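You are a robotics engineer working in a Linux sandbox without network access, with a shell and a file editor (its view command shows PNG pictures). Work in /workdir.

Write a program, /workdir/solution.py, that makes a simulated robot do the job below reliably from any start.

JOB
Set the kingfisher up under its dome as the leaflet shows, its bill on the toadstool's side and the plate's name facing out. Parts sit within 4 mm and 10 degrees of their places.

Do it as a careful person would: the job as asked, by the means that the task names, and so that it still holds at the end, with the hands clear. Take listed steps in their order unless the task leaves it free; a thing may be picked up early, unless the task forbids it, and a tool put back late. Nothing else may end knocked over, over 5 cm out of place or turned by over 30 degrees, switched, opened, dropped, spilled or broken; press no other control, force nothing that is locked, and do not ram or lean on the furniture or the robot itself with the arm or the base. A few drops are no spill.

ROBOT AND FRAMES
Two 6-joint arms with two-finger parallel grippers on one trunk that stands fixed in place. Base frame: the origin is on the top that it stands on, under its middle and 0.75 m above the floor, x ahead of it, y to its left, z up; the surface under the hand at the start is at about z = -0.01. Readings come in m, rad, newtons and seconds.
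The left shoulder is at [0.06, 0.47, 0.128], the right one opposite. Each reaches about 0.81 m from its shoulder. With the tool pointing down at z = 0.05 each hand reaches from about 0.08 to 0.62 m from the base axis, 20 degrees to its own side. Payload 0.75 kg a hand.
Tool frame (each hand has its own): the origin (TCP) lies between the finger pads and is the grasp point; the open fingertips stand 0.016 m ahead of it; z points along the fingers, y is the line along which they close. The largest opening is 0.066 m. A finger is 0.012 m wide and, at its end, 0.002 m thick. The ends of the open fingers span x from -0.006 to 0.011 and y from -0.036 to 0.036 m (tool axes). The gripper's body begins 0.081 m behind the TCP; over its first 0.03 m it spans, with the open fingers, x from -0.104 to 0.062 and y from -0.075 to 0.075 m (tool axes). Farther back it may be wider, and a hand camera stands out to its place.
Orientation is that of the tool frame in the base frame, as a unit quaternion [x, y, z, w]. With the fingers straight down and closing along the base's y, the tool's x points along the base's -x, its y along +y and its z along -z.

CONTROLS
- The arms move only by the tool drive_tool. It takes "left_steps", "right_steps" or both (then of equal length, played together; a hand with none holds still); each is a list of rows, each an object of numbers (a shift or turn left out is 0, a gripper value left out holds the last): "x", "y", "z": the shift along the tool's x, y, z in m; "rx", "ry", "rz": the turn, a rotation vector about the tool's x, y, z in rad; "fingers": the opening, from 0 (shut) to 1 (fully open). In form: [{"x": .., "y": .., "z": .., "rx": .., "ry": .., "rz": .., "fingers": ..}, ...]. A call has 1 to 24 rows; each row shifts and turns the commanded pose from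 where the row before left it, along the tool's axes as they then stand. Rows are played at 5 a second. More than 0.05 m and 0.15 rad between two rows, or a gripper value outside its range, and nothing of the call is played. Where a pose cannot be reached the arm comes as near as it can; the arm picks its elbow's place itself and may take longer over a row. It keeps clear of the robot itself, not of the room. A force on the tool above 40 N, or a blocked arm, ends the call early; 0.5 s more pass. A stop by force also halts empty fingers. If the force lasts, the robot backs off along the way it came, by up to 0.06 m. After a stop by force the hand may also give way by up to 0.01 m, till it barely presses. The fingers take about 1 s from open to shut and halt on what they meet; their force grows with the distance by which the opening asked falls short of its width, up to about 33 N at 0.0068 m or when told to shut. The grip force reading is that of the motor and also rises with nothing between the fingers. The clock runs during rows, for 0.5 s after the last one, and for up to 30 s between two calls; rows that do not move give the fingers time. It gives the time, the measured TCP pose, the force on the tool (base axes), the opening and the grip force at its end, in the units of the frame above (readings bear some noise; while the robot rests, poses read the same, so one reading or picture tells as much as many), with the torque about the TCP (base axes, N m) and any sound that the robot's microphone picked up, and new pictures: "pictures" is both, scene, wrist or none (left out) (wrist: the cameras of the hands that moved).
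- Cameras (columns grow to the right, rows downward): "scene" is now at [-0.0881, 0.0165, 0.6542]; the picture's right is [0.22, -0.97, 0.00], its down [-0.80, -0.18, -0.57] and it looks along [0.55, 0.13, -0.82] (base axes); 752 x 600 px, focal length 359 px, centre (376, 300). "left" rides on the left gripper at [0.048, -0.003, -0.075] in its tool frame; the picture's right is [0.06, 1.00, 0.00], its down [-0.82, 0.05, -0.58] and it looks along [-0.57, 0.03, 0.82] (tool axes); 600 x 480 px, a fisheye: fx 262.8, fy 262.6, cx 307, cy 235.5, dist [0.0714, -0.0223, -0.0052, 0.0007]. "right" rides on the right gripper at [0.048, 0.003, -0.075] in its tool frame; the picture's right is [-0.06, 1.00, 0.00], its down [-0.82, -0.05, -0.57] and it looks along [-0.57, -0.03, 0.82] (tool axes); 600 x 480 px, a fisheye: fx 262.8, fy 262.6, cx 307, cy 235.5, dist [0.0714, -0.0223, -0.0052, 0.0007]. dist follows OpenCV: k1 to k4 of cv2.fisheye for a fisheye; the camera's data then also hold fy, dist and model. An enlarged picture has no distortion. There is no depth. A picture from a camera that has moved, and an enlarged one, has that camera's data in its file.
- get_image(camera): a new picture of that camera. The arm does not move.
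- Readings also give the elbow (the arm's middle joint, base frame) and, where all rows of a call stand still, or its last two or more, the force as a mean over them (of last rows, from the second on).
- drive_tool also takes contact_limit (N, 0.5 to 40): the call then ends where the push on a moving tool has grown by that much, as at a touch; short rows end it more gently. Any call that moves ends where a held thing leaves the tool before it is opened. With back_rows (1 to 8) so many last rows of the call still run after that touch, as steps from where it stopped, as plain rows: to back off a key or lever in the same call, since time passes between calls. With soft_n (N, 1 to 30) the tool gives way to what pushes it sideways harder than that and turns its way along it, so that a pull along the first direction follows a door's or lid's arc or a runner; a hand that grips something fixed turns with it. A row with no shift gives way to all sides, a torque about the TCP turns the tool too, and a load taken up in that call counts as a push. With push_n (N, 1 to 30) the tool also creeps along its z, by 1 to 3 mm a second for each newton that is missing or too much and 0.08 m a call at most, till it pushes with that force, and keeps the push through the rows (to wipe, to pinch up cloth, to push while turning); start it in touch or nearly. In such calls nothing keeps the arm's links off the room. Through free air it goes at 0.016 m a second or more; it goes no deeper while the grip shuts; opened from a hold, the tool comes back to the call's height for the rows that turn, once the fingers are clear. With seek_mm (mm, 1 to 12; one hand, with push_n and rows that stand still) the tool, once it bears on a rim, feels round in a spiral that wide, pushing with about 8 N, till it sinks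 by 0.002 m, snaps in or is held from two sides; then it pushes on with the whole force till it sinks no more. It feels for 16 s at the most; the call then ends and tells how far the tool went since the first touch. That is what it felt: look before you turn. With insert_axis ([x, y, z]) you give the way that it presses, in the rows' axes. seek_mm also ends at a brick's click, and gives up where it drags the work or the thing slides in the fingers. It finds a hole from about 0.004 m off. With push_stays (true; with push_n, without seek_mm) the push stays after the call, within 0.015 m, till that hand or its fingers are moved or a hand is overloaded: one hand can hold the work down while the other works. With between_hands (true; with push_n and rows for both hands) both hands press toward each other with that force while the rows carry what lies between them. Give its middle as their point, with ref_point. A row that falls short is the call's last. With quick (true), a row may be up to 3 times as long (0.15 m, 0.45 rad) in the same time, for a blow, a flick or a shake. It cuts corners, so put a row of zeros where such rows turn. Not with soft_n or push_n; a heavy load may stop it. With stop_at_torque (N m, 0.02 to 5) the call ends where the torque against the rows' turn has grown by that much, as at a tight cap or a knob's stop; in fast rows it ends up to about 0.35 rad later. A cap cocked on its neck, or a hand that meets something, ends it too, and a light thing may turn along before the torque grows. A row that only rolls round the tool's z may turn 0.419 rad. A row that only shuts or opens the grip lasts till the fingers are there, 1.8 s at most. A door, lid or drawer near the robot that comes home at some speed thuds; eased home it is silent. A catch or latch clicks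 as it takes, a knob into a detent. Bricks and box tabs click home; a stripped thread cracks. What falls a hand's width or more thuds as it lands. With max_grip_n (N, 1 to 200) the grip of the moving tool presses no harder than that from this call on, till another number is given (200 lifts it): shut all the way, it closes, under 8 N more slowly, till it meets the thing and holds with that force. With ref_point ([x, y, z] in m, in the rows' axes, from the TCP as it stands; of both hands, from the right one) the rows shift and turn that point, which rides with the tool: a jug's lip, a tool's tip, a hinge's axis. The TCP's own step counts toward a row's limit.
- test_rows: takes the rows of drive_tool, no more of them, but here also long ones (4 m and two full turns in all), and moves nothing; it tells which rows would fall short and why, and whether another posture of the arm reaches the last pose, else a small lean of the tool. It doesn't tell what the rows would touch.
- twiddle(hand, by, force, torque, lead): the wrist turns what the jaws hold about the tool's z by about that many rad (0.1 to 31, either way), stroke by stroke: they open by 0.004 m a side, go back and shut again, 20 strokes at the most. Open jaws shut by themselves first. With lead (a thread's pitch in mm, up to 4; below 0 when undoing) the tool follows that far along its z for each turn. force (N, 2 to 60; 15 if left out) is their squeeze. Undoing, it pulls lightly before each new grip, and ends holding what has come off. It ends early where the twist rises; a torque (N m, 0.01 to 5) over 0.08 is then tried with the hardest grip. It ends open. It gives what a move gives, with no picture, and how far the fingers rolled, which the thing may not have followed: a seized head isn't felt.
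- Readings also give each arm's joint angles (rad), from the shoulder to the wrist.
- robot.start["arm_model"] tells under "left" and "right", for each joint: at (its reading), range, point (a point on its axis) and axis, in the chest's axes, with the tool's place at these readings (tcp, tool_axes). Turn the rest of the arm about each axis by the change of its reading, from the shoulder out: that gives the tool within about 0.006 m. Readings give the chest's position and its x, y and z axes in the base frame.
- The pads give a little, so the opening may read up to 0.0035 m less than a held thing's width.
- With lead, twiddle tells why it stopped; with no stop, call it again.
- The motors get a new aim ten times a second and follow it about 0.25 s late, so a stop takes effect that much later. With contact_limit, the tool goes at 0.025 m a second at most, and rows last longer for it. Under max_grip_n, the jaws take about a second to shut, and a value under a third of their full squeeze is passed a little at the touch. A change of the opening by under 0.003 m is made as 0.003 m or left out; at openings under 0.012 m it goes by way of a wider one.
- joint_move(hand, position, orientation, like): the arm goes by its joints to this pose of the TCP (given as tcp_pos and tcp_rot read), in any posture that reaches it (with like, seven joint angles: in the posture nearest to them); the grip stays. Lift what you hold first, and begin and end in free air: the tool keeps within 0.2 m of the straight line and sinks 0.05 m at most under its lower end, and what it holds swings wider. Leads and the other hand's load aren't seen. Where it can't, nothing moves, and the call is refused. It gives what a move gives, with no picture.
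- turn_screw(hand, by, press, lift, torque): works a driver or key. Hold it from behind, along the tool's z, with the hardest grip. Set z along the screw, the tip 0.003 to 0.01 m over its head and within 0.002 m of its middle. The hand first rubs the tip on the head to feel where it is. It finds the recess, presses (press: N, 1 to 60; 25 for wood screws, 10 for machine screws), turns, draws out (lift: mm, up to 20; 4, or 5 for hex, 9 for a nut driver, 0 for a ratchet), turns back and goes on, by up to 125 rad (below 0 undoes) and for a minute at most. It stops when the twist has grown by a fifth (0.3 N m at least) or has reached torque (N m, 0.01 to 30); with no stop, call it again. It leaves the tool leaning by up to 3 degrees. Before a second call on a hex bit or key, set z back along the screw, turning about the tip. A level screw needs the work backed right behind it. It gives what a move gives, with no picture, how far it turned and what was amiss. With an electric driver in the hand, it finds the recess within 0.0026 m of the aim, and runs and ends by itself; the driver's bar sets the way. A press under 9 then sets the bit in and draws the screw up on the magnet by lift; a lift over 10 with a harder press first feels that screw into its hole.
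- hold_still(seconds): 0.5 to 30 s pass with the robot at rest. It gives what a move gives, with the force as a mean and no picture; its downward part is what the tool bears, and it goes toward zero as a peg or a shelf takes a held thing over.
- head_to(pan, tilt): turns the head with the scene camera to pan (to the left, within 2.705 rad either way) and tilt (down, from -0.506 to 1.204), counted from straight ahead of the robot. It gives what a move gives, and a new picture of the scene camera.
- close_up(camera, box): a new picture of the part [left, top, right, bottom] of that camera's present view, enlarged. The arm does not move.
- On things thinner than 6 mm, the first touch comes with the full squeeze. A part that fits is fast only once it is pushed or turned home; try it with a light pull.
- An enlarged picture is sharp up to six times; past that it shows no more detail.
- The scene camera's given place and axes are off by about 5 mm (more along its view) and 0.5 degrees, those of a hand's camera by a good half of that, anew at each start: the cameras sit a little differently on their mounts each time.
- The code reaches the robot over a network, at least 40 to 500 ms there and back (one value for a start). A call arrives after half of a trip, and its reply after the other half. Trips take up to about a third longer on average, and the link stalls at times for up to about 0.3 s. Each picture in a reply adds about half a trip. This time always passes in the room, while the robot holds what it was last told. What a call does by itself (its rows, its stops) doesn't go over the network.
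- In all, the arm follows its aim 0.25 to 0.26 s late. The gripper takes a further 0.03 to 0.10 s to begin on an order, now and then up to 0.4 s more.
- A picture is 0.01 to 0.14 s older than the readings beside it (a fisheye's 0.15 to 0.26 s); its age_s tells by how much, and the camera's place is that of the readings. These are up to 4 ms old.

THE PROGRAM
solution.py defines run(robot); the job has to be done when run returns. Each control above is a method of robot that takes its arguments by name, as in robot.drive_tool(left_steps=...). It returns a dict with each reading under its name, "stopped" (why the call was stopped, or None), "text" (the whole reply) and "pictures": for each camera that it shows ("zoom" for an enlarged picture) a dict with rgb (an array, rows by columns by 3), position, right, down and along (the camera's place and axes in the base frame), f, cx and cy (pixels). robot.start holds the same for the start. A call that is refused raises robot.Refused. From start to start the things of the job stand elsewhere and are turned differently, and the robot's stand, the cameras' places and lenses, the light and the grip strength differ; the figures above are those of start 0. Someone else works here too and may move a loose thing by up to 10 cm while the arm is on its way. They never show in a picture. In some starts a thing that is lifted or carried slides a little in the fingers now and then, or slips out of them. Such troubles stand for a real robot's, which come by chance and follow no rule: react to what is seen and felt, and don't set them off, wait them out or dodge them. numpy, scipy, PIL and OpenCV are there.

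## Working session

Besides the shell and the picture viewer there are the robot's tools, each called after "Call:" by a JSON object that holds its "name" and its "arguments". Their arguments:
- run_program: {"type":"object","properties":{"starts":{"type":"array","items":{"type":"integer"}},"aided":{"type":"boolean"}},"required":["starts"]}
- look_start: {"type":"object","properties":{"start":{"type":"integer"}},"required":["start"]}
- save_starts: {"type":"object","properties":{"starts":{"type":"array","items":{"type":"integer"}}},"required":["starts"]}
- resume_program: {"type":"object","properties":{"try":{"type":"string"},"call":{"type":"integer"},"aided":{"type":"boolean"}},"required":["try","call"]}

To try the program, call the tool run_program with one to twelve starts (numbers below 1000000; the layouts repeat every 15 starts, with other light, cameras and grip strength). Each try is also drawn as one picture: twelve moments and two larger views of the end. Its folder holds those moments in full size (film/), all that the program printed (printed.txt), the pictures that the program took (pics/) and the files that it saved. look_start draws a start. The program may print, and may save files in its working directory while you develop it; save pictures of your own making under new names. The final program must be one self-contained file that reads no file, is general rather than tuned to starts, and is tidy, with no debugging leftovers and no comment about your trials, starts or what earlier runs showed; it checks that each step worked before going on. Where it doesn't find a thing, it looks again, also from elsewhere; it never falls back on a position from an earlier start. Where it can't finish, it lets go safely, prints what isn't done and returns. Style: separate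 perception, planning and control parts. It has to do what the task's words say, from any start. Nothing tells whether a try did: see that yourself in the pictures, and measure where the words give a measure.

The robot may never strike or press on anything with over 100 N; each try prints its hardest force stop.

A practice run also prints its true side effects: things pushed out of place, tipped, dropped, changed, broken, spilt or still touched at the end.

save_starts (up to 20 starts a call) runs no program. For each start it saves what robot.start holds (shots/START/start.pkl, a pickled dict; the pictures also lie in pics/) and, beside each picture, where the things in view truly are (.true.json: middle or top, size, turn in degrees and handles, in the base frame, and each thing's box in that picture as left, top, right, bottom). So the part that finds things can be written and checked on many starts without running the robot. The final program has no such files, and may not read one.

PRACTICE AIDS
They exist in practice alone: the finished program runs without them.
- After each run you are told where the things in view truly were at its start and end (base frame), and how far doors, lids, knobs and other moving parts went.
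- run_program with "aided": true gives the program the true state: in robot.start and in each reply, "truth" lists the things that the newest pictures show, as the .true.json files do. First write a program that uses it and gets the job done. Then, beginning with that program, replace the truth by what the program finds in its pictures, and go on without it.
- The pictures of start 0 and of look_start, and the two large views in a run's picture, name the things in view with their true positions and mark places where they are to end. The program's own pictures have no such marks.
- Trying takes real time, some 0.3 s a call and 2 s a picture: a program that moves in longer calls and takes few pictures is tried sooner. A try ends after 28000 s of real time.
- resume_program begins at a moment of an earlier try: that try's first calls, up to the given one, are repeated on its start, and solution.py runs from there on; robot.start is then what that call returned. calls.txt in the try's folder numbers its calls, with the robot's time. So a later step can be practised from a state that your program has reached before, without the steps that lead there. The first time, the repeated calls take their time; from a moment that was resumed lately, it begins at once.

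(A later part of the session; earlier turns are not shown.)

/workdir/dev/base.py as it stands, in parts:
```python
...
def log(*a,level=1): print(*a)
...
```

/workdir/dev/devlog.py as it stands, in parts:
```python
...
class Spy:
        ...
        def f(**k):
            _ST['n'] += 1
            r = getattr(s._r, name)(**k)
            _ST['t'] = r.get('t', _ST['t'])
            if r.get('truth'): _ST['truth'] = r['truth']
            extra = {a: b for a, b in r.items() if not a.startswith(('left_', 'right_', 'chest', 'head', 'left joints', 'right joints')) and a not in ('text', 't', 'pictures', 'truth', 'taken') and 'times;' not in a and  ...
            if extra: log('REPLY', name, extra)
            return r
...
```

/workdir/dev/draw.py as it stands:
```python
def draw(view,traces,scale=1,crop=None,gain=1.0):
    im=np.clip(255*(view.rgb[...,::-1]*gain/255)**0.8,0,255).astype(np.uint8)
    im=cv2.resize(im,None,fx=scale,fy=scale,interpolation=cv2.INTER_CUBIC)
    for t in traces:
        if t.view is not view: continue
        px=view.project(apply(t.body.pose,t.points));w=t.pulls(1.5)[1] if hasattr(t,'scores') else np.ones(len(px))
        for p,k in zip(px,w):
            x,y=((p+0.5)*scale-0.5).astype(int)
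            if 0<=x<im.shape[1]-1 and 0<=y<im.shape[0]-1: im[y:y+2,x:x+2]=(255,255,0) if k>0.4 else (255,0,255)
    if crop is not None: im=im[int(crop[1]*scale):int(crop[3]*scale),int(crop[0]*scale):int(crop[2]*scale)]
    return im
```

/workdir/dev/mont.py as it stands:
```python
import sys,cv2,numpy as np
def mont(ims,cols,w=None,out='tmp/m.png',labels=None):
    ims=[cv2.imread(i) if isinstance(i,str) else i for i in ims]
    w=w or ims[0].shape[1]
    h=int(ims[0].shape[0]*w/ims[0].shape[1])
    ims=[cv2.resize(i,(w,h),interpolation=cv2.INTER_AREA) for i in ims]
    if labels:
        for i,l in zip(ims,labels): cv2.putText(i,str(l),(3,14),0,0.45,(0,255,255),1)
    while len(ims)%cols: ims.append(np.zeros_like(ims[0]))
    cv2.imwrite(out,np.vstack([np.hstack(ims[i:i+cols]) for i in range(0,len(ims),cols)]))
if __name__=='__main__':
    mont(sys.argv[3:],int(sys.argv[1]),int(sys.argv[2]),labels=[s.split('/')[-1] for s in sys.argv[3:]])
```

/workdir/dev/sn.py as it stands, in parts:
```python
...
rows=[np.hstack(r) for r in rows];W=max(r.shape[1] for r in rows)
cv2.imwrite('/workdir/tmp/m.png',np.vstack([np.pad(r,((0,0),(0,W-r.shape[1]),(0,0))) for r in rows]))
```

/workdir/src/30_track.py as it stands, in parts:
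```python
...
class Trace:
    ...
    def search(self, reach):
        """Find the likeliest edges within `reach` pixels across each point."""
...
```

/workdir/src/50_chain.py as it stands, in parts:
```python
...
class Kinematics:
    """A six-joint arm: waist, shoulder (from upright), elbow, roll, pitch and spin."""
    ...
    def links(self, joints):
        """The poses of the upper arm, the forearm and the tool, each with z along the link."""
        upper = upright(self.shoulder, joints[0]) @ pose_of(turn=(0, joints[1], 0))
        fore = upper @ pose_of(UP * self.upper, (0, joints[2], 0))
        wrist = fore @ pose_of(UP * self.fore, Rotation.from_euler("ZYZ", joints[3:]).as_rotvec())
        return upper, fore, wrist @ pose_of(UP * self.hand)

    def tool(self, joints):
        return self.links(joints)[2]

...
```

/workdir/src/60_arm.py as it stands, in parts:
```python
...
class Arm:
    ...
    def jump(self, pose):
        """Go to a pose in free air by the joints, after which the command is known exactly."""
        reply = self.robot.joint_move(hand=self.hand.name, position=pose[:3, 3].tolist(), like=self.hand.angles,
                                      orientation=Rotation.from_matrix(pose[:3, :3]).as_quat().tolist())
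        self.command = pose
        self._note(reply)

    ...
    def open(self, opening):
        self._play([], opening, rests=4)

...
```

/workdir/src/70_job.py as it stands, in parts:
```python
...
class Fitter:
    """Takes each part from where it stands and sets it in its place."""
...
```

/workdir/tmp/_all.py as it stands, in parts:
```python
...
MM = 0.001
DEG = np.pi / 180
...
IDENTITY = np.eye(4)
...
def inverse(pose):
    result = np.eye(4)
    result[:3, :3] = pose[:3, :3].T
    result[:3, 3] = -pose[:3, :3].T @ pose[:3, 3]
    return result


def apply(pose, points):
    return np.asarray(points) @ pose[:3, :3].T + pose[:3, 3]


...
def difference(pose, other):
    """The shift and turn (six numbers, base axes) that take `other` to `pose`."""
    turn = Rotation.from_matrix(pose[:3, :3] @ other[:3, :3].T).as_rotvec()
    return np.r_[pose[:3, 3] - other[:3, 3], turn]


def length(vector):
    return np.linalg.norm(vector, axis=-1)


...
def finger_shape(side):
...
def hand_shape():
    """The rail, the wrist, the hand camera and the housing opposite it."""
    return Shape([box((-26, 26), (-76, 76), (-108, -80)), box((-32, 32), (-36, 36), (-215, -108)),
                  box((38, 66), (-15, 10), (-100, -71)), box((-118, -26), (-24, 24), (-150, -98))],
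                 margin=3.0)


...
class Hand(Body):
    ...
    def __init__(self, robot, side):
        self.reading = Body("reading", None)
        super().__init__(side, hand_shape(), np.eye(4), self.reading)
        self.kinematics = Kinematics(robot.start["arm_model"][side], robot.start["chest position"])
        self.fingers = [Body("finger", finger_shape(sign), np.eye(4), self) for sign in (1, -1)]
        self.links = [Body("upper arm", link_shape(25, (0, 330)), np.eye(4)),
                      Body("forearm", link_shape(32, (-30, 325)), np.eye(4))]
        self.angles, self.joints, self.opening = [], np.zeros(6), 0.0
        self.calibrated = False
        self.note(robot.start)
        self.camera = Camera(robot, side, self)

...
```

```bash
cd /workdir && ls runs/015_start4 runs/015_start4/film | head -40; cat src/50_chain.py; grep -n "def hand_shape" -A22 src/25_models.py; grep -n "def mast_shape" -A8 src/25_models.py; grep -n "def link_shape" -A6 src/25_models.py
```

```text
runs/015_start4:
calls.txt
film
film.png
log.txt
pics
printed.txt
snap
solution.py

runs/015_start4/film:
00_0s.png
01_25s.png
02_60s.png
03_86s.png
04_113s.png
05_142s.png
06_193s.png
07_241s.png
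08_296s.png
09_351s.png
10_461s.png
11_504s.png
# ----------------------------------------------------------------------------
# Planning: the arm's kinematics
# ----------------------------------------------------------------------------

class Kinematics:
    """A six-joint arm: waist, shoulder (from upright), elbow, roll, pitch and spin."""

    def __init__(self, model, chest):
        points = np.array(model["point"]) + chest
        self.shoulder = points[1]
        upper, fore = points[3] - points[1], points[5] - points[3]
        self.upper, self.fore = length(upper), length(fore)
        self.hand = length(np.array(model["tcp"]) + chest - points[5])
        crank = model["at"][3] - np.arccos(unit(upper) @ unit(fore))
        mirror = np.sign(model["axis"][0][2])
        self.signs = np.array([mirror, 1, 1, mirror, 1, mirror])
        self.zero = np.array([0, crank, -crank, 0, 0, 0])
        self.limits = np.delete(model["range"], 2, 0) + self.zero[:, None]

    def links(self, joints):
        """The poses of the upper arm, the forearm and the tool, each with z along the link."""
        upper = upright(self.shoulder, joints[0]) @ pose_of(turn=(0, joints[1], 0))
        fore = upper @ pose_of(UP * self.upper, (0, joints[2], 0))
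        wrist = fore @ pose_of(UP * self.fore, Rotation.from_euler("ZYZ", joints[3:]).as_rotvec())
        return upper, fore, wrist @ pose_of(UP * self.hand)

    def tool(self, joints):
        return self.links(joints)[2]

    def slopes(self, joints, point):
        """How a point of the tool frame moves with each joint."""
        moved = np.array([apply(self.tool(joints + 1e-4 * axis), point) for axis in np.eye(6)])
        return (moved - apply(self.tool(joints), point)).T / 1e-4

    def joints_read(self, angles, position):
        """The posture from the motors' rounded angles, refined by the finer reading of the TCP."""
        joints = np.delete(angles, 2) * self.signs + self.zero
        miss = position - self.tool(joints)[:3, 3]
        return joints + np.linalg.lstsq(self.slopes(joints, (0, 0, 0)), miss, rcond=0.05)[0]

    def joints(self, tool):
        """The elbow-up, wrist-down posture for a pose; out of reach the arm is stretched toward it."""
        x, y, z = tool[:3, 3] - self.hand * tool[:3, 2] - self.shoulder
        cosine = (x * x + y * y + z * z - self.upper ** 2 - self.fore ** 2) / (2 * self.upper * self.fore)
        elbow = np.arccos(np.clip(cosine, -1, 1))
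        shoulder = np.arctan2(np.hypot(x, y), z) - np.arctan2(self.fore * np.sin(elbow),
                                                              self.upper + self.fore * np.cos(elbow))
        waist = np.arctan2(y, x)
        wrist = Rotation.from_euler("ZY", [waist, shoulder + elbow]).as_matrix().T @ tool[:3, :3]
        return np.array([waist, shoulder, elbow, np.arctan2(wrist[1, 2], wrist[0, 2]),
                         np.arccos(np.clip(wrist[2, 2], -1, 1)), np.arctan2(wrist[2, 1], -wrist[2, 0])])

    def ease(self, joints):
        """How far (rad) a posture is from the joints' ends, a stretched arm and a straight wrist."""
        return min((joints - self.limits[:, 0]).min(), (self.limits[:, 1] - joints).min(),
                   (joints[2] - 0.3) / 2, (joints[4] - 0.1) / 2)

    def between(self, start, end, stride):
        """Postures after `start` up to `end`, about a stride of the tool apart."""
        tools = [self.tool(joints) for joints in np.linspace(start, end, 7)]
        longest = max(extent(difference(after, before)) for before, after in zip(tools, tools[1:]))
        return list(np.linspace(start, end, int(6 * longest / stride) + 2)[1:])


126:def hand_shape():
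127-    """The rail, the wrist, the hand camera and the housing opposite it."""
128-    return Shape([box((-26, 26), (-76, 76), (-108, -80)), box((-32, 32), (-36, 36), (-215, -108)),
129-                  box((38, 66), (-15, 10), (-100, -71)), box((-118, -26), (-24, 24), (-150, -98))],
130-                 margin=3.0)
131-
132-
133-def link_shape(half_width, span):
134-    return Shape([box((-half_width, half_width), (-half_width, half_width), span)], margin=8.0)
135-
136-
111:def mast_shape(head):
112-    """The robot's turret and the mast up to its head."""
113-    mast = np.vstack([ring(35, 0, 8), ring(35, head[2] / MM, 8, at=head[:2] / MM)])
114-    return Shape([turned([(72, -10), (72, 85)]), turned([(45, 85), (45, 160)]), Solid(mast)], clear=True)
115-
116-
117-def finger_shape(side):
118-    root = [(-18.8, 4.4, -30), (15.3, 4.4, -30), (-15.8, 19, -30), (17.6, 19, -30)]
119-    tip = list(itertools.product((-2.4, 7.6), (-0.15, 1.2), (16,)))
133:def link_shape(half_width, span):
134-    return Shape([box((-half_width, half_width), (-half_width, half_width), span)], margin=8.0)
135-
136-
```

```bash
cd /workdir && grep -n "REPLY\|FAILURE" runs/015_start[123]/log.txt | cut -c1-220 | head -30; grep -n "grip \|RESULT" runs/015_start2/log.txt | cut -c1-150
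```

```text
runs/015_start2/log.txt:325:[167 266s] REPLY drive_tool {'left hand out of reach, approached as far as the arm can': "row 5 (row 5: the arm would meet the robot's body; short by 0.004 m and 0.0 rad)"}
runs/015_start2/log.txt:338:[173 272s] REPLY drive_tool {'left hand out of reach, approached as far as the arm can': "row 1 (row 1: the arm would meet the robot's body; short by 0.006 m and 0.017 rad)"}
runs/015_start2/log.txt:387:[198 303s] FAILURE the fingers missed the plate
runs/015_start2/log.txt:421:[216 331s] REPLY drive_tool {'left hand out of reach, approached as far as the arm can': "row 1 (row 1: the arm would meet the robot's body; short by 0.006 m and 0.017 rad)"}
runs/015_start2/log.txt:470:[241 361s] FAILURE the fingers missed the plate
runs/015_start2/log.txt:493:[254 384s] REPLY drive_tool {'left hand out of reach, approached as far as the arm can': "row 5 (row 5: the arm would meet the robot's body; short by 0.005 m and 0.0 rad)"}
runs/015_start2/log.txt:498:[256 386s] REPLY drive_tool {'left hand out of reach, approached as far as the arm can': "row 2 (row 2: the arm would meet the robot's body; short by 0.003 m and 0.0 rad)"}
runs/015_start2/log.txt:509:[261 390s] REPLY drive_tool {'left hand out of reach, approached as far as the arm can': "row 1 (row 1: the arm would meet the robot's body; short by 0.003 m and 0.017 rad)"}
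runs/015_start2/log.txt:558:[286 422s] FAILURE the fingers missed the plate
runs/015_start2/log.txt:587:[302 448s] REPLY drive_tool {'left hand out of reach, approached as far as the arm can': "row 1 (row 1: the arm would meet the robot's body; short by 0.004 m and 0.0 rad)"}
runs/015_start2/log.txt:638:[327 478s] FAILURE the fingers missed the plate
runs/015_start2/log.txt:667:[343 505s] REPLY drive_tool {'left hand out of reach, approached as far as the arm can': "row 1 (row 1: the arm would meet the robot's body; short by 0.003 m and 0.0 rad)"}
runs/015_start2/log.txt:920:[472 633s] FAILURE the plate does not go in
runs/015_start2/log.txt:1006:[516 706s] REPLY drive_tool {'stopped': 'stopped in row 5 (left hand): the held thing left the tool; the commanded pose is now the measured one', 'stopped in row 5 (left hand)': 'the held thi
runs/015_start2/log.txt:1007:[516 706s] FAILURE the arm was stopped: stopped in row 5 (left hand): the held thing left the tool; the commanded pose is now the measured one
15:[7 2s] grip stump left 0.11 [  6.5  -3.8 132.6  -7.9  68.2 159.6] tilt 18.00
75:[39 61s] RESULT stump True [ 0.2  0.1 -0.6  0.1  1.6 -0.5]
76:[39 61s] grip bulrush left 0.01 [-12.1  -4.7 121.5   6.9  37.8 -16.1] tilt 25.00
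143:[72 116s] RESULT bulrush True [  0.   -0.    0.3   0.1   0.1 -45. ]
144:[72 116s] grip bulrush left 0.01 [-19.9  -1.1 118.    1.7  39.7  -6.1] tilt 25.00
199:[99 160s] RESULT bulrush True [ -0.   -0.1  -0.5   0.9  -0.6 -30. ]
200:[99 160s] grip toadstool left 0.09 [-30.7  12.4 115.1   7.6  34.6 -21. ] tilt 20.00
256:[126 202s] RESULT toadstool True [ -0.   -0.1   1.3   1.6  -0.1 -30. ]
257:[126 202s] grip bird left 0.40 [  9.3 -14.3 136.  -22.9  74.1 128.3] tilt 20.00
317:[162 252s] RESULT bird True [-0.3 -0.   0.5 -0.  -6.3  0. ]
318:[162 252s] grip plate left 0.14 [-82.4 -23.9 152.9  39.3  41.4 -90.2] tilt 30.00
403:[206 310s] RESULT plate False [-172.3  -60.7    0.8   -0.3   -0.7  -20. ]
404:[206 310s] grip plate left 0.14 [-81.4 -21.9 151.7  38.4  42.7 -89.6] tilt 30.00
486:[249 368s] RESULT plate False [-172.3  -60.6    0.5   -0.2   -0.3  -19.9]
487:[249 368s] grip plate left 0.14 [-81.7 -21.5 151.6  38.6  43.  -90. ] tilt 30.00
574:[294 429s] RESULT plate False [-171.3  -60.9    2.7    0.2    3.1  -19.1]
575:[294 429s] grip plate left 0.14 [-84.5 -18.  149.2  38.9  46.9 -92.2] tilt 30.00
654:[335 486s] RESULT plate False [-170.9  -53.1    3.3   -0.2    1.3  -18.2]
655:[335 486s] grip plate left 0.14 [-79.1 -17.9 148.9  39.4  43.7 -90.2] tilt 30.00
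935:[480 642s] RESULT plate False [-398.3   98.   199.8   -2.5    3.9   77.9]
982:[501 679s] RESULT plate True [-0.  -0.  -0.3 -0.4 -0.1 -0.2]
983:[501 679s] grip dome left 0.16 [ -64.    32.4   70.1  -31.4   39.1 -136.5] tilt 45.00
```

```bash
cd /workdir && W=200 dev/lg 015_start2 335 520 | cut -c1-200 | grep -v "^.*line\|leaflet" | awk 'NR<=14 || NR>=52'; tail -5 runs/015_start2/calls.txt | cut -c1-250
```

```text
335 dome 0.84 [260.8 -94.7 -1.9 -0.1 -0.3 -0]
335 RESULT plate False [-170.9 -53.1 3.3 -0.2 1.3 -18.2]
335 grip plate left 0.14 [-79.1 -17.9 148.9 39.4 43.7 -90.2] tilt 30.00
338 plate sup [87 78] [74.9 -0 0.4 0.1 -1.3 -0.6] held [6.2 -22.4 66.2] [1.8 -2.8 -2.2 1.2 -0.9 1.1] 65.90 [-1 -6 1]
341 plate sup [78 85] [74.8 0 -0.1 -1.1 -1.7 -2] held [-0.2 -14.8 35.6] [2.3 -2.7 -2.2 1.1 -0.8 1.2] 65.90 [-2 1 5]
343 REPLY drive_tool {'left hand out of reach, approached as far as the arm can': "row 1 (row 1: the arm would meet the robot's body; short by 0.003 m and 0.0 rad)"}
350 plate sup [80 84] [75.2 0.1 0.1 -1.8 1.6 1.4] held [4.1 0.2 23.7] [1.9 -1.3 -3.1 1.2 -0.8 1.3] 65.90 [-2 3 -2]
358 plate sup [80 83] [75.2 0.1 0.1 -2 1.7 1.2] held [5.8 1.3 23.4] [2.4 -1.2 -3 1.3 -0.7 1.1] 65.90 [2 -4 -1]
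366 plate sup [80 84] [75.2 0.1 0.2 -2 1.8 1.4] held [4.1 0.2 22.1] [2.6 0.4 -2.8 1.3 -0.7 1.1] 65.90 [-0 -0 -1]
369 plate sup [78 87] [70.6 -0.6 26.6 1.1 2.2 2.9] held [0.4 0.8 21.7] [-0.3 -2.7 -1.5 0.8 -1.1 0.6] 45.20 [1 -1 -5]
369 seat plate 0.07 [-75.4 20.9 105.6 28.2 56.8 -92.3]
371 plate sup [77 86] [-9.4 -86 49.2 0.2 0.9 -0.5] held [0.3 1.5 21.1] [2.3 -1.8 -0.3 1.3 -1.2 1] 45.20 [-2 7 -1]
375 plate sup [71 88] [-0.5 -78.7 13.4 -1 1.4 -0] held [0.5 1.3 21.3] [2.7 -1.2 -0.2 1.3 -1.1 1.2] 45.20 [1 -2 1]
384 plate sup [64 83 87 0] [2 -78.1 8.5 -1.2 2.8 0.7] held [0.4 1.2 21.4] [2.4 -1.5 -0.2 1.1 -1.1 1.2] 45.20 [-2 3 2]
501 RESULT plate True [-0 -0 -0.3 -0.4 -0.1 -0.2]
501 grip dome left 0.16 [-64 32.4 70.1 -31.4 39.1 -136.5] tilt 45.00
504 dome sup [84] [0 0 0 0 0 0] held [-3.5 43.5 230.4] [1.7 0.5 2 1.7 -0.2 1.3] 50.30 [-0 -0 2]
507 dome sup [84] [0 0 0 0 0 0] held [-1.6 20.5 201.5] [0.9 0.6 2.1 2.1 -0 0.9] 50.30 [-4 9 -3]
510 dome sup [85] [0 0 0 0 0 0] held [0.9 1.8 181.6] [-0.1 0.3 1.1 2.9 0.3 -0.1] 50.30 [-4 9 -1]
513 dome sup [85] [0 0 0 0 0 0] held [0.5 0.3 181.6] [-0.1 0.2 1.2 2.4 0.3 0.4] 50.30 [-5 6 -2]
515 seat dome 0.12 [-45.9 -5.4 111.2 -24.2 33.5 -149]
516 REPLY drive_tool {'stopped': 'stopped in row 5 (left hand): the held thing left the tool; the commanded pose is now the measured one', 'stopped in row 5 (left hand)': 'the held thing left the tool
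516 FAILURE the arm was stopped: stopped in row 5 (left hand): the held thing left the tool; the commanded pose is now the measured one
512 698.7 s drive_tool
513 698.8 s close_up
514 701.4 s drive_tool
515 703.4 s drive_tool
516 706.1 s drive_tool
```

View /workdir/runs/015_start2/film.png

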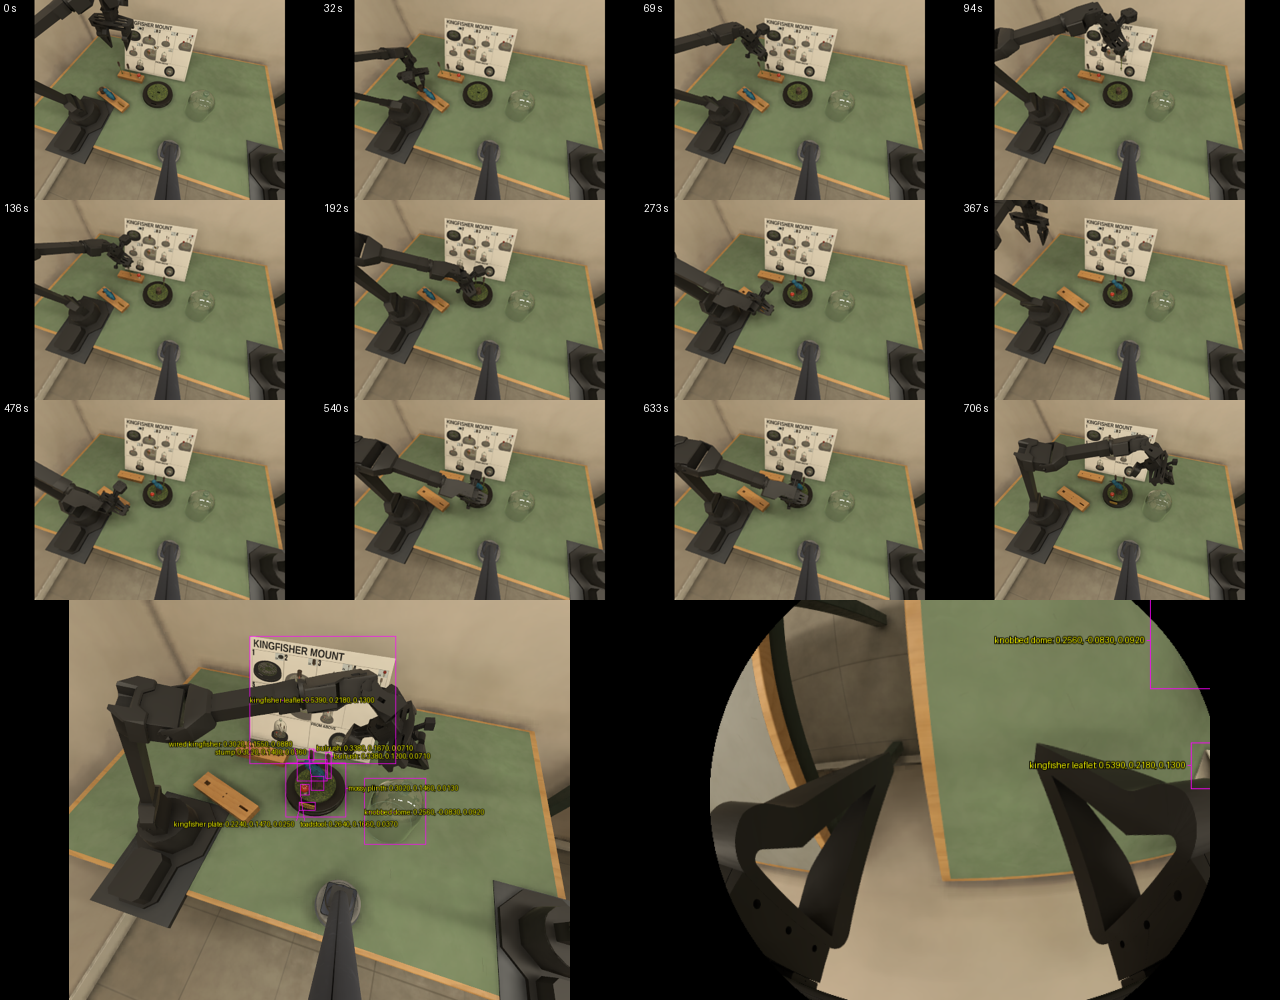

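```bash
cd /workdir && cat dev/build.py && ls dev tmp | head -80 | tr '\n' ' ' && cat dev/devpre.py 2>/dev/null | head -5; cat > tmp/probe.py <<'EOF'

def run(robot):
    import pickle
    fitter = Fitter(robot)
    hand, arm = fitter.hand, fitter.arm
    kin = hand.kinematics
    home = np.array([-30, -10, 110, 0, 60, 0]) * DEG
    arm.jump(kin.tool(home))
    rng = np.random.default_rng(0)
    out = []
    for i in range(500):
        q = rng.uniform([-90, -28, 128, -50, 15, -170], [10, 10, 158, 50, 95, 170]) * DEG
        if kin.tool(q)[2, 3] < 0.01: continue
        path = np.linspace(home, q, 13)
        poses = [kin.tool(p) for p in path]
        rows = [dict(zip(("x", "y", "z", "rx", "ry", "rz"), difference(inverse(b) @ a, IDENTITY).tolist())) for b, a in zip(poses, poses[1:])]
        try:
            r = robot.test_rows(left_steps=rows)
        except robot.Refused as e:
            print("refused", e); continue
        out.append((q, r["text"]))
        if i < 6: print({k: v for k, v in r.items() if k != 'pictures'})
    pickle.dump(out, open("probe.pkl", "wb"))
EOF
python3 dev/build.py tmp/probe.py
```

```text
import glob,re,sys
def source(dev=True):
    s=''.join(open(f).read() for f in sorted(glob.glob('/workdir/src/*.py')))
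    s=re.sub(r'\{\{\w+=([-\d.]+)\}\}',r'\1',s)
    if not dev: return ''.join(l for l in s.splitlines(True) if not l.rstrip().endswith('# DEV')).rstrip()+'\n'
    return s+'\n'+open('/workdir/dev/draw.py').read()+open('/workdir/dev/devlog.py').read()
if __name__=='__main__':
    a=sys.argv[1:]
    if a==['final']: s=source(False)
    else: s=source()+''.join(open(f).read() for f in a)+'\n_run=run\ndef run(robot): _run(Spy(robot))\n'
    open('/workdir/solution.py','w').write(s);compile(s,'solution.py','exec')
dev: base.py build.py devlog.py draw.py exlib.py exp1.py exp2.py exp3.py exp4.py exp5.py kin0.py lg mont.py pm.py sn.py sub.py  tmp: _all.py a.py bcams.pkl det.py det.txt fb.py fb2.py fb3.py fd.py fp.py k.py lay.py m.png plan.py sm.py sm2.py 
```

Call:
{"name": "run_program", "arguments": {"starts": [4]}}

```text
start 4: the program ran to its end; ended at 149 s after 412 calls; force stops 0; side effects: none; picture: runs/016_start4/film.png
truly, at the start (base frame, m): stump middle [0.152, 0.361, 0.029], turned -115.0 degrees; bulrush middle [0.357, 0.343, 0.063], turned -111.0 degrees; bulrush middle [0.336, 0.287, 0.063], turned -111.0 degrees; toadstool middle [0.314, 0.231, 0.03], turned -111.0 degrees; wired kingfisher middle [0.126, 0.308, 0.048], turned -115.0 degrees; kingfisher plate middle [0.088, 0.226, 0.025], turned -115.0 degrees; knobbed dome middle [0.254, -0.141, 0.091], turned -66.0 degrees; groundwork block middle [0.336, 0.287, 0.008], turned -111.0 degrees; bird block middle [0.12, 0.293, 0.008], turned -115.0 degrees; kingfisher leaflet middle [0.558, 0.19, 0.129], turned -79.0 degrees
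truly, at the end (base frame, m): stump middle [0.152, 0.361, 0.029], turned -115.0 degrees; bulrush middle [0.357, 0.343, 0.063], turned -111.0 degrees; bulrush middle [0.336, 0.287, 0.063], turned -111.0 degrees; toadstool middle [0.314, 0.231, 0.03], turned -111.0 degrees; wired kingfisher middle [0.126, 0.308, 0.048], turned -115.0 degrees; kingfisher plate middle [0.088, 0.226, 0.025], turned -115.0 degrees; knobbed dome middle [0.254, -0.141, 0.091], turned -66.0 degrees; groundwork block middle [0.336, 0.287, 0.008], turned -111.0 degrees; bird block middle [0.12, 0.293, 0.008], turned -115.0 degrees; kingfisher leaflet middle [0.558, 0.19, 0.129], turned -79.0 degrees; mossy plinth middle [0.303, 0.068, 0.011], turned -84.0 degrees
{'stopped': None, 'text': 'every row is in reach', 'every row is in reach': ''}
{'stopped': None, 'text': "left hand would fall short: row 10, 11, 12 (row 10: the arm would meet the robot's body; short by 0.011 m and 0.105 rad; no clear posture reaches the last pose from here)", 'left hand would fall short': "row 10, 11, 12 (row 10: the arm would meet the robot's body; short by 0.011 m and 0.105 rad; no clear posture reaches the last pose from here)"}
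{'stopped': None, 'text': "left hand would fall short: row 9, 10, 11, 12 (row 9: the arm would meet the robot's body; short by 0.018 m and 0.07 rad; no clear posture reaches the last pose from here)", 'left hand would fall short': "row 9, 10, 11, 12 (row 9: the arm would meet the robot's body; short by 0.018 m and 0.07 rad; no clear posture reaches the last pose from here)"}
{'stopped': None, 'text': 'every row is in reach', 'every row is in reach': ''}
{'stopped': None, 'text': "left hand would fall short: row 8, 9, 10, 11, 12 (row 8: the arm would meet the robot's body; short by 0.011 m and 0.07 rad; no clear posture reaches the last pose from here)", 'left hand would fall short': "row 8, 9, 10, 11, 12 (row 8: the arm would meet the robot's body; short by 0.011 m and 0.07 rad; no clear posture reaches the last pose from here)"}
{'stopped': None, 'text': 'every row is in reach', 'every row is in reach': ''}
```

```bash
cd /workdir && cat dev/base.py dev/devlog.py dev/sub.py tmp/plan.py && cat src/10_geom.py src/20_shapes.py
```

```text
import glob,json,pickle,os,sys
sys.path.insert(0,'/workdir/dev')
from mont import mont
from build import source
open('/workdir/tmp/_all.py','w').write(source());exec(compile(source(),'/workdir/tmp/_all.py','exec'))
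def log(*a,level=1): print(*a)
def snap(*a): pass
np.set_printoptions(suppress=True,precision=2,linewidth=200)
def loadpic(p):
    p=p.replace('.png','');j=json.load(open(p+'.json'));j['rgb']=cv2.imread(p+'.png')[...,::-1].copy();return j
def campose(j):
    T=np.eye(4);T[:3,:3]=Rotation.from_matrix(np.c_[j['right'],j['down'],j['along']]).as_matrix();T[:3,3]=j['position'];return T
def loadview(p):
    j=loadpic(p);v=View(j,Body('cam',None,campose(j)));v.given=campose(j);v.path=p;return v
exec(open('/workdir/dev/draw.py').read())
def d6(a,b=np.eye(4)): d=difference(a,b);return np.r_[d[:3]/MM,d[3:]/DEG]
def loadsnap(p):
    d=pickle.load(open(glob.glob(p)[0],'rb'));vs=[]
    for v in d['views']:
        v['rgb']=cv2.imdecode(v['jpg'],1);vs.append(View(v,Body(v['name'],None,v['pose'])))
    return vs,d['bodies']
def raw(v,g=1): return np.clip(v.rgb[...,::-1]*g,0,255).astype(np.uint8)
import pickle as _pk, os as _os, time as _time
np.set_printoptions(suppress=True, precision=1, linewidth=220)
_LOG = None
def log(*a, level=1):
    global _LOG
    if _LOG is None: _LOG = open('log.txt', 'w')
    print(('' if level == 1 else '~') + f'[{_ST["n"]} {_ST["t"]:.0f}s]', *[f'{x:.2f}' if isinstance(x, float) else x for x in a], file=_LOG, flush=True)
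_ST = dict(n=0, t=0.0, snap=0, truth=None)
class Spy:
    def __init__(s, robot): s._r = robot; s.start = robot.start; s.Refused = robot.Refused
    def __getattr__(s, name):
        def f(**k):
            _ST['n'] += 1
            r = getattr(s._r, name)(**k)
            _ST['t'] = r.get('t', _ST['t'])
            if r.get('truth'): _ST['truth'] = r['truth']
            extra = {a: b for a, b in r.items() if not a.startswith(('left_', 'right_', 'chest', 'head', 'left joints', 'right joints')) and a not in ('text', 't', 'pictures', 'truth', 'taken') and 'times;' not in a and b is not None}
            if extra: log('REPLY', name, extra)
            return r
        return f
def snap(tag, views, traces, bodies=()):
    _os.makedirs('snap', exist_ok=True)
    n = f'snap/{_ST["n"]:04d}_{tag.replace(" ", "_")}'
    ims = [draw(v, traces) for v in views]
    cv2.imwrite(n + '.jpg', np.hstack([cv2.resize(i, (int(i.shape[1] * 600 / i.shape[0]), 600)) for i in ims]), [1, 88])
    _pk.dump(dict(views=[dict(jpg=cv2.imencode('.jpg', np.clip(v.rgb, 0, 255).astype(np.uint8), [1, 97, cv2.IMWRITE_JPEG_SAMPLING_FACTOR, cv2.IMWRITE_JPEG_SAMPLING_FACTOR_444])[1], f=v.f, cx=v.centre[0] + .5, cy=v.centre[1] + .5, pose=v.camera.pose, name=v.camera.name) for v in views],
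                  bodies=[(b.name, b.pose) for b in bodies]), open(n + '.pkl', 'wb'))
def d6(a, b=np.eye(4)): d = difference(a, b); return np.r_[d[:3] / MM, d[3:] / DEG]
def sub(f,a,b,n=1):
    import glob;f=glob.glob('/workdir/src/*'+f+'*')[0] if '/' not in f else f
    s=open(f).read();assert a in s,(f,a);open(f,'w').write(s.replace(a,b) if n==0 else s.replace(a,b,n))
def cut(f,a,b,new):
    import glob;f=glob.glob('/workdir/src/*'+f+'*')[0] if '/' not in f else f
    s=open(f).read();i=s.index(a);j=s.index(b,i+1) if b else len(s);open(f,'w').write(s[:i]+new+s[j:])
import sys,time;sys.path.insert(0,'dev')
from base import *
import base
class R: pass
base.log=lambda *a,level=1:None
for n in map(int,sys.argv[1:]) if sys.argv[1:] else range(15):
    T={t['name']:t for k in (n,n+15,n+30) for f in glob.glob(f'shots/{k}/pics/*.true.json') for t in json.load(open(f))['things']}
    r=R();r.start=pickle.load(open(f'shots/{n}/start.pkl','rb'));B=Bench(r);v=View(r.start['pictures']['scene'],B.scene,B.scene.gains)
    P=lambda k,z:upright((*T[k]['centre'][:2],z),T[k]['yaw']*DEG)
    B.plinth.pose=P('mossy plinth',.02) if 'mossy plinth' in T else upright((*TopView(v,.015).matches(plinth_pattern,.095,[0])[0][0][:2,3],.02),(-130 if n==8 else -90)*DEG)
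    B.blocks[0].pose=P('groundwork block',.014);B.blocks[1].pose=P('bird block',.014);B.dome.pose=P('knobbed dome',-.01)
    B.leaflet.pose=TopView(v,-.01).matches(leaflet_pattern,.27,np.arange(0,360,4)*DEG)[0][0]
    pl=Planner(B);o=f'{n:2d}';t0=time.time()
    for s in leaflet_steps(B):
        try:
            h,G=pl.choose_grip(s);q=h.posture_for(s.part.pose@G);c=pl._cost(h,s,s.part.pose,G,s.grip.opening(24));c2,seat=pl._best_seat(h,s,G,q);q2=h.posture_for(s.host.pose@seat@G)
            hd=lambda T:np.arctan2(-T[0,1],T[1,1])/DEG
            o+=f' |{h.name[0]} t{180-lean_of(G)/DEG:.0f} {hd(s.part.pose@G):4.0f} {hd(s.host.pose@seat@G):4.0f} {c*100:2.0f} {c2*100:2.0f}'
            if s.part is B.dome: o+=f' {q[3:]} {q2[3:]}'
        except Failure as e: o+=' | FAIL';seat=s.seat
        s.part.rides_on=s.host;s.part.local=seat
    print(o,f'{time.time()-t0:.0f}s',flush=True)
import itertools
from dataclasses import dataclass

import cv2
import numpy as np
from scipy.ndimage import gaussian_filter1d, uniform_filter1d
from scipy.spatial import ConvexHull
from scipy.spatial.transform import Rotation

MM = 0.001
DEG = np.pi / 180
UP = np.array([0.0, 0.0, 1.0])
IDENTITY = np.eye(4)


class Failure(Exception):
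    """A step did not work."""


# ----------------------------------------------------------------------------
# Geometry: poses are 4 x 4 matrices
# ----------------------------------------------------------------------------

def pose_of(position=(0, 0, 0), turn=(0, 0, 0)):
    pose = np.eye(4)
    pose[:3, :3] = Rotation.from_rotvec(turn).as_matrix()
    pose[:3, 3] = position
    return pose


def upright(position, yaw):
    return pose_of(position, (0, 0, yaw))


def inverse(pose):
    result = np.eye(4)
    result[:3, :3] = pose[:3, :3].T
    result[:3, 3] = -pose[:3, :3].T @ pose[:3, 3]
    return result


def apply(pose, points):
    return np.asarray(points) @ pose[:3, :3].T + pose[:3, 3]


def nudged(pose, shift=(0, 0, 0), turn=(0, 0, 0)):
    """The pose shifted, and turned about its own origin, along the base's axes."""
    result = pose_of(pose[:3, 3] + shift, turn)
    result[:3, :3] = result[:3, :3] @ pose[:3, :3]
    return result


def raised(pose, height):
    return nudged(pose, UP * height)


def backed(pose, distance):
    return pose @ pose_of(-UP * distance)


def difference(pose, other):
    """The shift and turn (six numbers, base axes) that take `other` to `pose`."""
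    turn = Rotation.from_matrix(pose[:3, :3] @ other[:3, :3].T).as_rotvec()
    return np.r_[pose[:3, 3] - other[:3, 3], turn]


def length(vector):
    return np.linalg.norm(vector, axis=-1)


def extent(move):
    """One size for a shift and turn, in which a radian counts as 0.3 m."""
    return max(length(move[:3]), 0.3 * length(move[3:]))


def unit(vector):
    return vector / np.maximum(length(vector), 1e-12)[..., None]


def yaw_of(pose):
    return np.arctan2(pose[1, 0] - pose[0, 1], pose[0, 0] + pose[1, 1])


def lean_of(pose):
    return np.arccos(np.clip(pose[2, 2], -1, 1))


def wrapped(angle):
    return (angle + np.pi) % (2 * np.pi) - np.pi


# ----------------------------------------------------------------------------
# Perception: shapes, built from convex solids and measured in millimetres
# ----------------------------------------------------------------------------

class Edges:
    """Points along edges, each with its direction and the normals of its two faces."""

    def __init__(self, starts, ends, first, second, colour, creases):
        spans = ends - starts
        spacing = max(0.5 * MM, np.ptp(starts, axis=0).max() / 80)
        counts = np.ceil(length(spans) / spacing).astype(int)
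        edge = np.repeat(np.arange(len(spans)), counts)
        along = np.concatenate([(np.arange(n) + 0.5) / n for n in counts])
        self.points = starts[edge] + along[:, None] * spans[edge]
        self.tangents = unit(spans)[edge]
        self.first, self.second = first[edge], second[edge]
        self.creases = creases[edge]
        self.colour = colour

    def seen_from(self, eye):
        """Points, directions, outward directions and is-outline flags of the edges that show."""
        rays = unit(eye - self.points)
        first, second = (rays * self.first).sum(1), (rays * self.second).sum(1)
        outline = first * second < 0
        shown = outline | (self.creases & (first > 0.12) & (second > 0.12))
        outward = self.first * abs(second)[:, None] + self.second * abs(first)[:, None]
        return self.points[shown], self.tangents[shown], outward[shown], outline[shown]


class Solid:
    """The convex hull of some corners. One without a colour hides things but is not traced."""

    def __init__(self, corners, colour=None, creases=False):
        self.corners = np.asarray(corners, float) * MM
        self.colour = colour
        hull = ConvexHull(self.corners)
        self.planes = np.unique(hull.equations.round(7), axis=0)
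        self.centre = (self.corners.min(0) + self.corners.max(0)) / 2
        self.radius = length(self.corners - self.centre).max()
        face, corner = np.nonzero(hull.neighbors > np.arange(len(hull.neighbors))[:, None])
        first, second = hull.equations[face, :3], hull.equations[hull.neighbors[face, corner], :3]
        starts = self.corners[hull.simplices[face, (corner + 1) % 3]]
        ends = self.corners[hull.simplices[face, (corner + 2) % 3]]
        bend = (first * second).sum(1)
        real = bend < 0.9999
        self.edges = Edges(starts[real], ends[real], first[real], second[real], colour,
                           (bend[real] < 0.4) & creases)

    def distance(self, points):
        """A lower bound of each point's distance from the solid; negative inside."""
        return (points @ self.planes[:, :3].T + self.planes[:, 3]).max(-1)

    def stretch(self, eye, rays, margin):
        """Where unit rays from the eye enter and leave the solid; they miss if entry > exit."""
        entry, leave = np.full(len(rays), np.inf), np.full(len(rays), -np.inf)
        near = length(np.cross(rays, self.centre - eye)) < self.radius + 2 * abs(margin)
        if near.any():
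            slope = rays[near] @ self.planes[:, :3].T
            slope[abs(slope) < 1e-9] = 1e-9
            reach = (margin - self.planes[:, :3] @ eye - self.planes[:, 3]) / slope
            entry[near] = np.where(slope < 0, reach, 0).max(1)
            leave[near] = np.where(slope > 0, reach, np.inf).min(1)
        return entry, leave


class Hole(Edges):
    """The dark mouth of a chamfered hole; its corners run anticlockwise."""

    def __init__(self, corners):
        self.corners = np.asarray(corners, float) * MM
        ends = np.roll(self.corners, -1, axis=0)
        inward = unit(np.cross(UP, ends - self.corners))
        super().__init__(self.corners, ends, unit(inward + UP), -inward, "hole",
                         np.ones(len(ends), bool))

    def seen_from(self, eye):
        rays = unit(eye - self.points)
        shown = ((rays * self.first).sum(1) > 0) & (rays[:, 2] > 0.25)
        return self.points[shown], self.tangents[shown], self.second[shown], self.creases[shown]


class GlassRim(Hole):
    """The middle of a pale band that shows all round, through glass."""

    WIDTH = 2.5 * MM

    def __init__(self, corners):
        super().__init__(corners)
        self.colour = "glass rim"

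    def seen_from(self, eye):
        return self.points, self.tangents, self.second, ~self.creases


class Shape:
    """Solids and holes. Edges of other things within `margin` of its outline are not trusted.

    A clear shape hides nothing; a ragged one has no true edges within its own colour;
    a lathed one is the same whichever way it is turned about its z.
    """

    def __init__(self, solids, holes=(), margin=0.0, clear=False, ragged=False, lathed=False):
        self.solids, self.holes, self.margin = solids, list(holes), margin * MM
        self.clear, self.ragged, self.lathed = clear, ragged, lathed
        self.traced = [solid.edges for solid in solids if solid.colour] + self.holes
        self.corners = np.vstack([solid.corners for solid in solids])
        self.centre = (self.corners.min(0) + self.corners.max(0)) / 2
        self.radius = length(self.corners - self.centre).max()
        points = np.vstack([self.corners] + [solid.edges.points for solid in solids])
        cells = np.round(points * 10 / self.radius)
        self.skin = points[np.unique(cells, axis=0, return_index=True)[1]]


def ring(radius, z, sides=20, at=(0, 0), phase=0.0):
    angles = (np.arange(sides) + phase) * 2 * np.pi / sides
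    return np.c_[at[0] + radius * np.cos(angles), at[1] + radius * np.sin(angles), np.full(sides, z)]


def turned(profile, colour=None, creases=False, **ring_options):
    """A solid of revolution from (radius, height) pairs."""
    return Solid(np.vstack([ring(r, z, **ring_options) for r, z in profile]), colour, creases)


def limb(start, end, sections, colour, sides=12):
    """Oval sections, each (share of the way, offset, half depth, half width), along a line."""
    way = np.subtract(end, start)
    deep = unit(np.cross((0, 1, 0), way))
    wide = unit(np.cross(way, deep))
    return Solid([start + share * way + (offset + depth * c) * deep + width * s * wide
                  for share, offset, depth, width in sections
                  for c, s, _ in ring(1, 0, sides, phase=0.5)], colour)


def rod(start, end, radius, colour):
    return limb(start, end, [(0, 0, radius, radius), (1, 0, radius, radius)], colour, sides=8)


def egg(centre, radii, colour):
    ball = np.vstack([ring(np.sin(angle), np.cos(angle), 16) for angle in np.linspace(0.2, np.pi - 0.2, 9)])
    return Solid(centre + ball * radii, colour)


def box(xs, ys, zs, colour=None, creases=False):
    return Solid(list(itertools.product(xs, ys, zs)), colour, creases)


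def oblong(half_x, half_y, z, at):
    return [(at[0] + sx * half_x, at[1] + sy * half_y, z)
            for sx, sy in ((1, 1), (-1, 1), (-1, -1), (1, -1))]
```

```bash
cd /workdir && cat > tmp/sc.py <<'EOF'
import sys,re;sys.path.insert(0,'dev')
from base import *
st=pickle.load(open('shots/4/start.pkl','rb'));kin=Kinematics(st['arm_model']['left'],st['chest position'])
D=pickle.load(open('runs/016_start4/probe.pkl','rb'));home=np.array([-30,-10,110,0,60,0])*DEG
from collections import Counter
print(len(D),Counter(re.sub(r'[\d., ]+',' ',t)[:70] for q,t in D))
Q=[];Y=[]
for q,t in D:
    P=np.linspace(home,q,13)
    m=re.search(r'\(row (\d+): the arm would meet',t)
    if m: k=int(m[1]);Q+=[P[k-1],P[k]];Y+=[0,1]
    elif 'every' in t: Q.append(q);Y.append(0)
Q=np.array(Q);Y=np.array(Y);print(len(Y),Y.sum(),kin.limits/DEG,kin.hand,kin.fore,kin.upper)
T=np.array([kin.tool(q) for q in Q]);W=T[:,:3,3]-kin.hand*T[:,:3,2]
def sep(f,name):
    o=np.argsort(f);y=Y[o];e=np.cumsum(1-y)+(y.sum()-np.cumsum(y));i=e.argmin();print(name,'err',e[i],'thr %.3f'%f[o][i],'max bad %.3f'%f[Y==1].max(),'min good %.3f'%f[Y==0].min())
sep(-Q[:,2]/DEG,'elbow')
for s in (0,.3,.6,1): 
    P=W+s*kin.hand*T[:,:3,2]-kin.shoulder;sep(length(P),f'd{s}');sep(length(P[:,:2]),f'r{s}')
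pickle.dump((Q,Y,T),open('tmp/sc.pkl','wb'))
im=np.full((600,1200,3),255,np.uint8)
for q,y,t,w in zip(Q,Y,T,W):
    c=(0,0,255) if y else (0,160,0);p=t[:3,3]-0.11*t[:3,2]-kin.shoulder
    cv2.circle(im,(int(length(p[:2])*2000),int(450-p[2]*2000)),3,c,-1)
    cv2.circle(im,(int(700+p[0]*1800),int(100-p[1]*1800)),3,c,-1)
cv2.imwrite('tmp/m.png',im)
EOF
python3 tmp/sc.py
```

```text
411 Counter({'every row is in reach': 223, "left hand would fall short: row (row : the arm would meet the robot's ": 188})
599 188 [[-175.    175.  ]
 [ -92.76   81.24]
 [  -9.24  166.76]
 [-175.    175.  ]
 [-105.    126.  ]
 [-175.    175.  ]] 0.1997048321899097 0.2999209729245355 0.3058682886472542
elbow err 182 thr -149.609 max bad -128.910 min good -154.009
d0 err 182 thr 0.159 max bad 0.261 min good 0.136
r0 err 184 thr 0.114 max bad 0.232 min good 0.104
d0.3 err 157 thr 0.168 max bad 0.214 min good 0.132
r0.3 err 164 thr 0.139 max bad 0.203 min good 0.112
d0.6 err 116 thr 0.157 max bad 0.222 min good 0.125
r0.6 err 122 thr 0.157 max bad 0.217 min good 0.117
d1 err 130 thr 0.159 max bad 0.272 min good 0.093
r1 err 121 thr 0.143 max bad 0.245 min good 0.091
```

View /workdir/tmp/m.png

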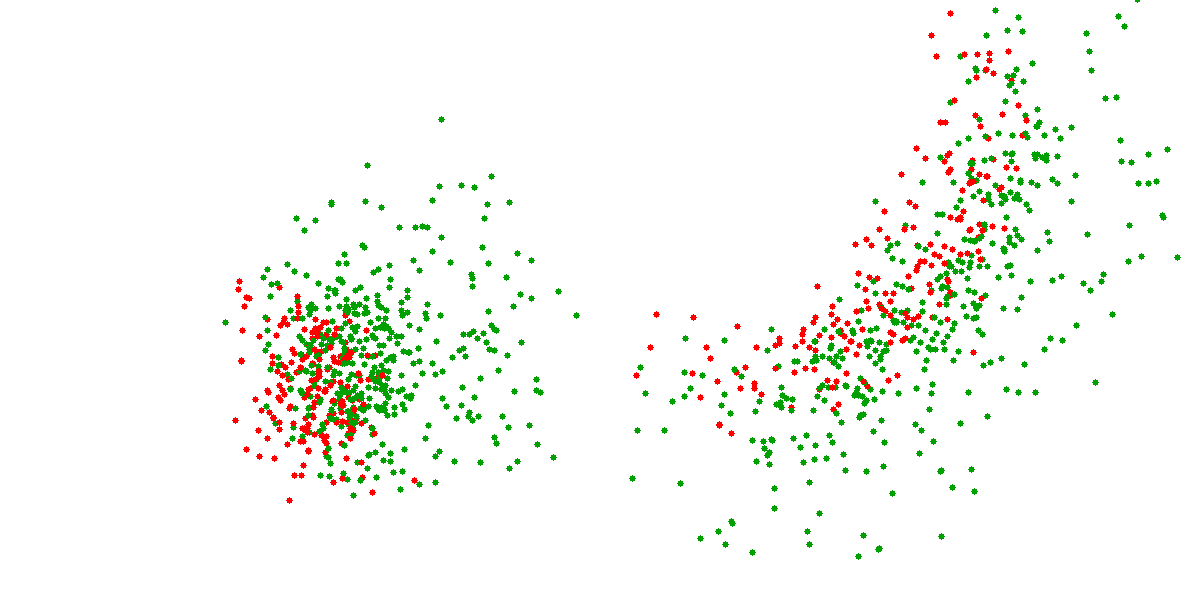

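```bash
cd /workdir && cat > tmp/sc2.py <<'EOF'
import sys,re;sys.path.insert(0,'dev')
from base import *
from scipy.optimize import minimize
st=pickle.load(open('shots/4/start.pkl','rb'));kin=Kinematics(st['arm_model']['left'],st['chest position'])
Q,Y,T=pickle.load(open('tmp/sc.pkl','rb'))
hs=hand_shape();pts=np.vstack([hs.skin]+[finger_shape(s).corners+(0,s*.033,0) for s in (1,-1)]);print(len(pts))
P=np.array([apply(t,pts) for t in T])-kin.shoulder*(1,1,0)
U=np.array([apply(inverse(kin.links(q)[0])@t,pts) for q,t in zip(Q,T)])
def bd(P,lo,hi): return length(np.maximum(np.maximum(lo-P,P-hi),0))+np.minimum(np.maximum(lo-P,P-hi).max(-1),0)
def ds(p):
    p=p*MM
    d1=bd(P,np.array([-.3,-p[1],-1]),np.array([p[0],p[1],p[2]])).min(1)
    r=length(P[...,:2])-p[3];z=P[...,2]-p[4];d2=(np.hypot(np.maximum(r,0),np.maximum(z,0))+np.minimum(np.maximum(r,z),0)).min(1)
    d3=bd(U,np.array([-p[5],-p[6],-p[5]]),np.array([p[5],p[6],.25])).min(1)
    return np.array([d1,d2,d3])-p[7]
def f(p):
    d=ds(p).min(0)/.002;return np.log(1+np.logaddexp(0,np.where(Y==1,d,-d))).sum()
for p0 in ([90,90,20,60,150,30,40,15],[80,80,10,50,100,20,30,30]):
    r=minimize(f,np.array(p0,float),method='Powell',options=dict(maxfev=1200));D=ds(r.x);d=D.min(0)
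    print(r.x,r.fun,'err',((d<0)!=Y).sum(),np.sort(d[Y==1])[-12:]/MM,np.sort(d[Y==0])[:8]/MM,np.bincount(D.argmin(0)[Y==1]))
EOF
python3 tmp/sc2.py
```

```text
270
[ 47.85  43.5   48.12  30.68  17.91 -29.94  13.36  60.95] 111.21105993265091 err 76 [ 7.68  8.06  8.08  8.19  8.47  9.2  11.25 11.27 13.32 13.9  15.07 19.45] [-19.34 -17.31 -14.09 -13.01 -12.01 -11.68 -10.47  -9.6 ] [184   0   4]
[69.56 49.3  62.45 77.1  62.29 -8.13 18.06 36.62] 89.07256704669018 err 59 [ 3.24  3.85  4.65  4.67  4.95  5.09  5.28  6.76  6.84  6.85  6.99 11.87] [-17.76 -14.89 -12.97 -11.7  -10.77 -10.28  -9.04  -8.27] [ 71 111   6]
```

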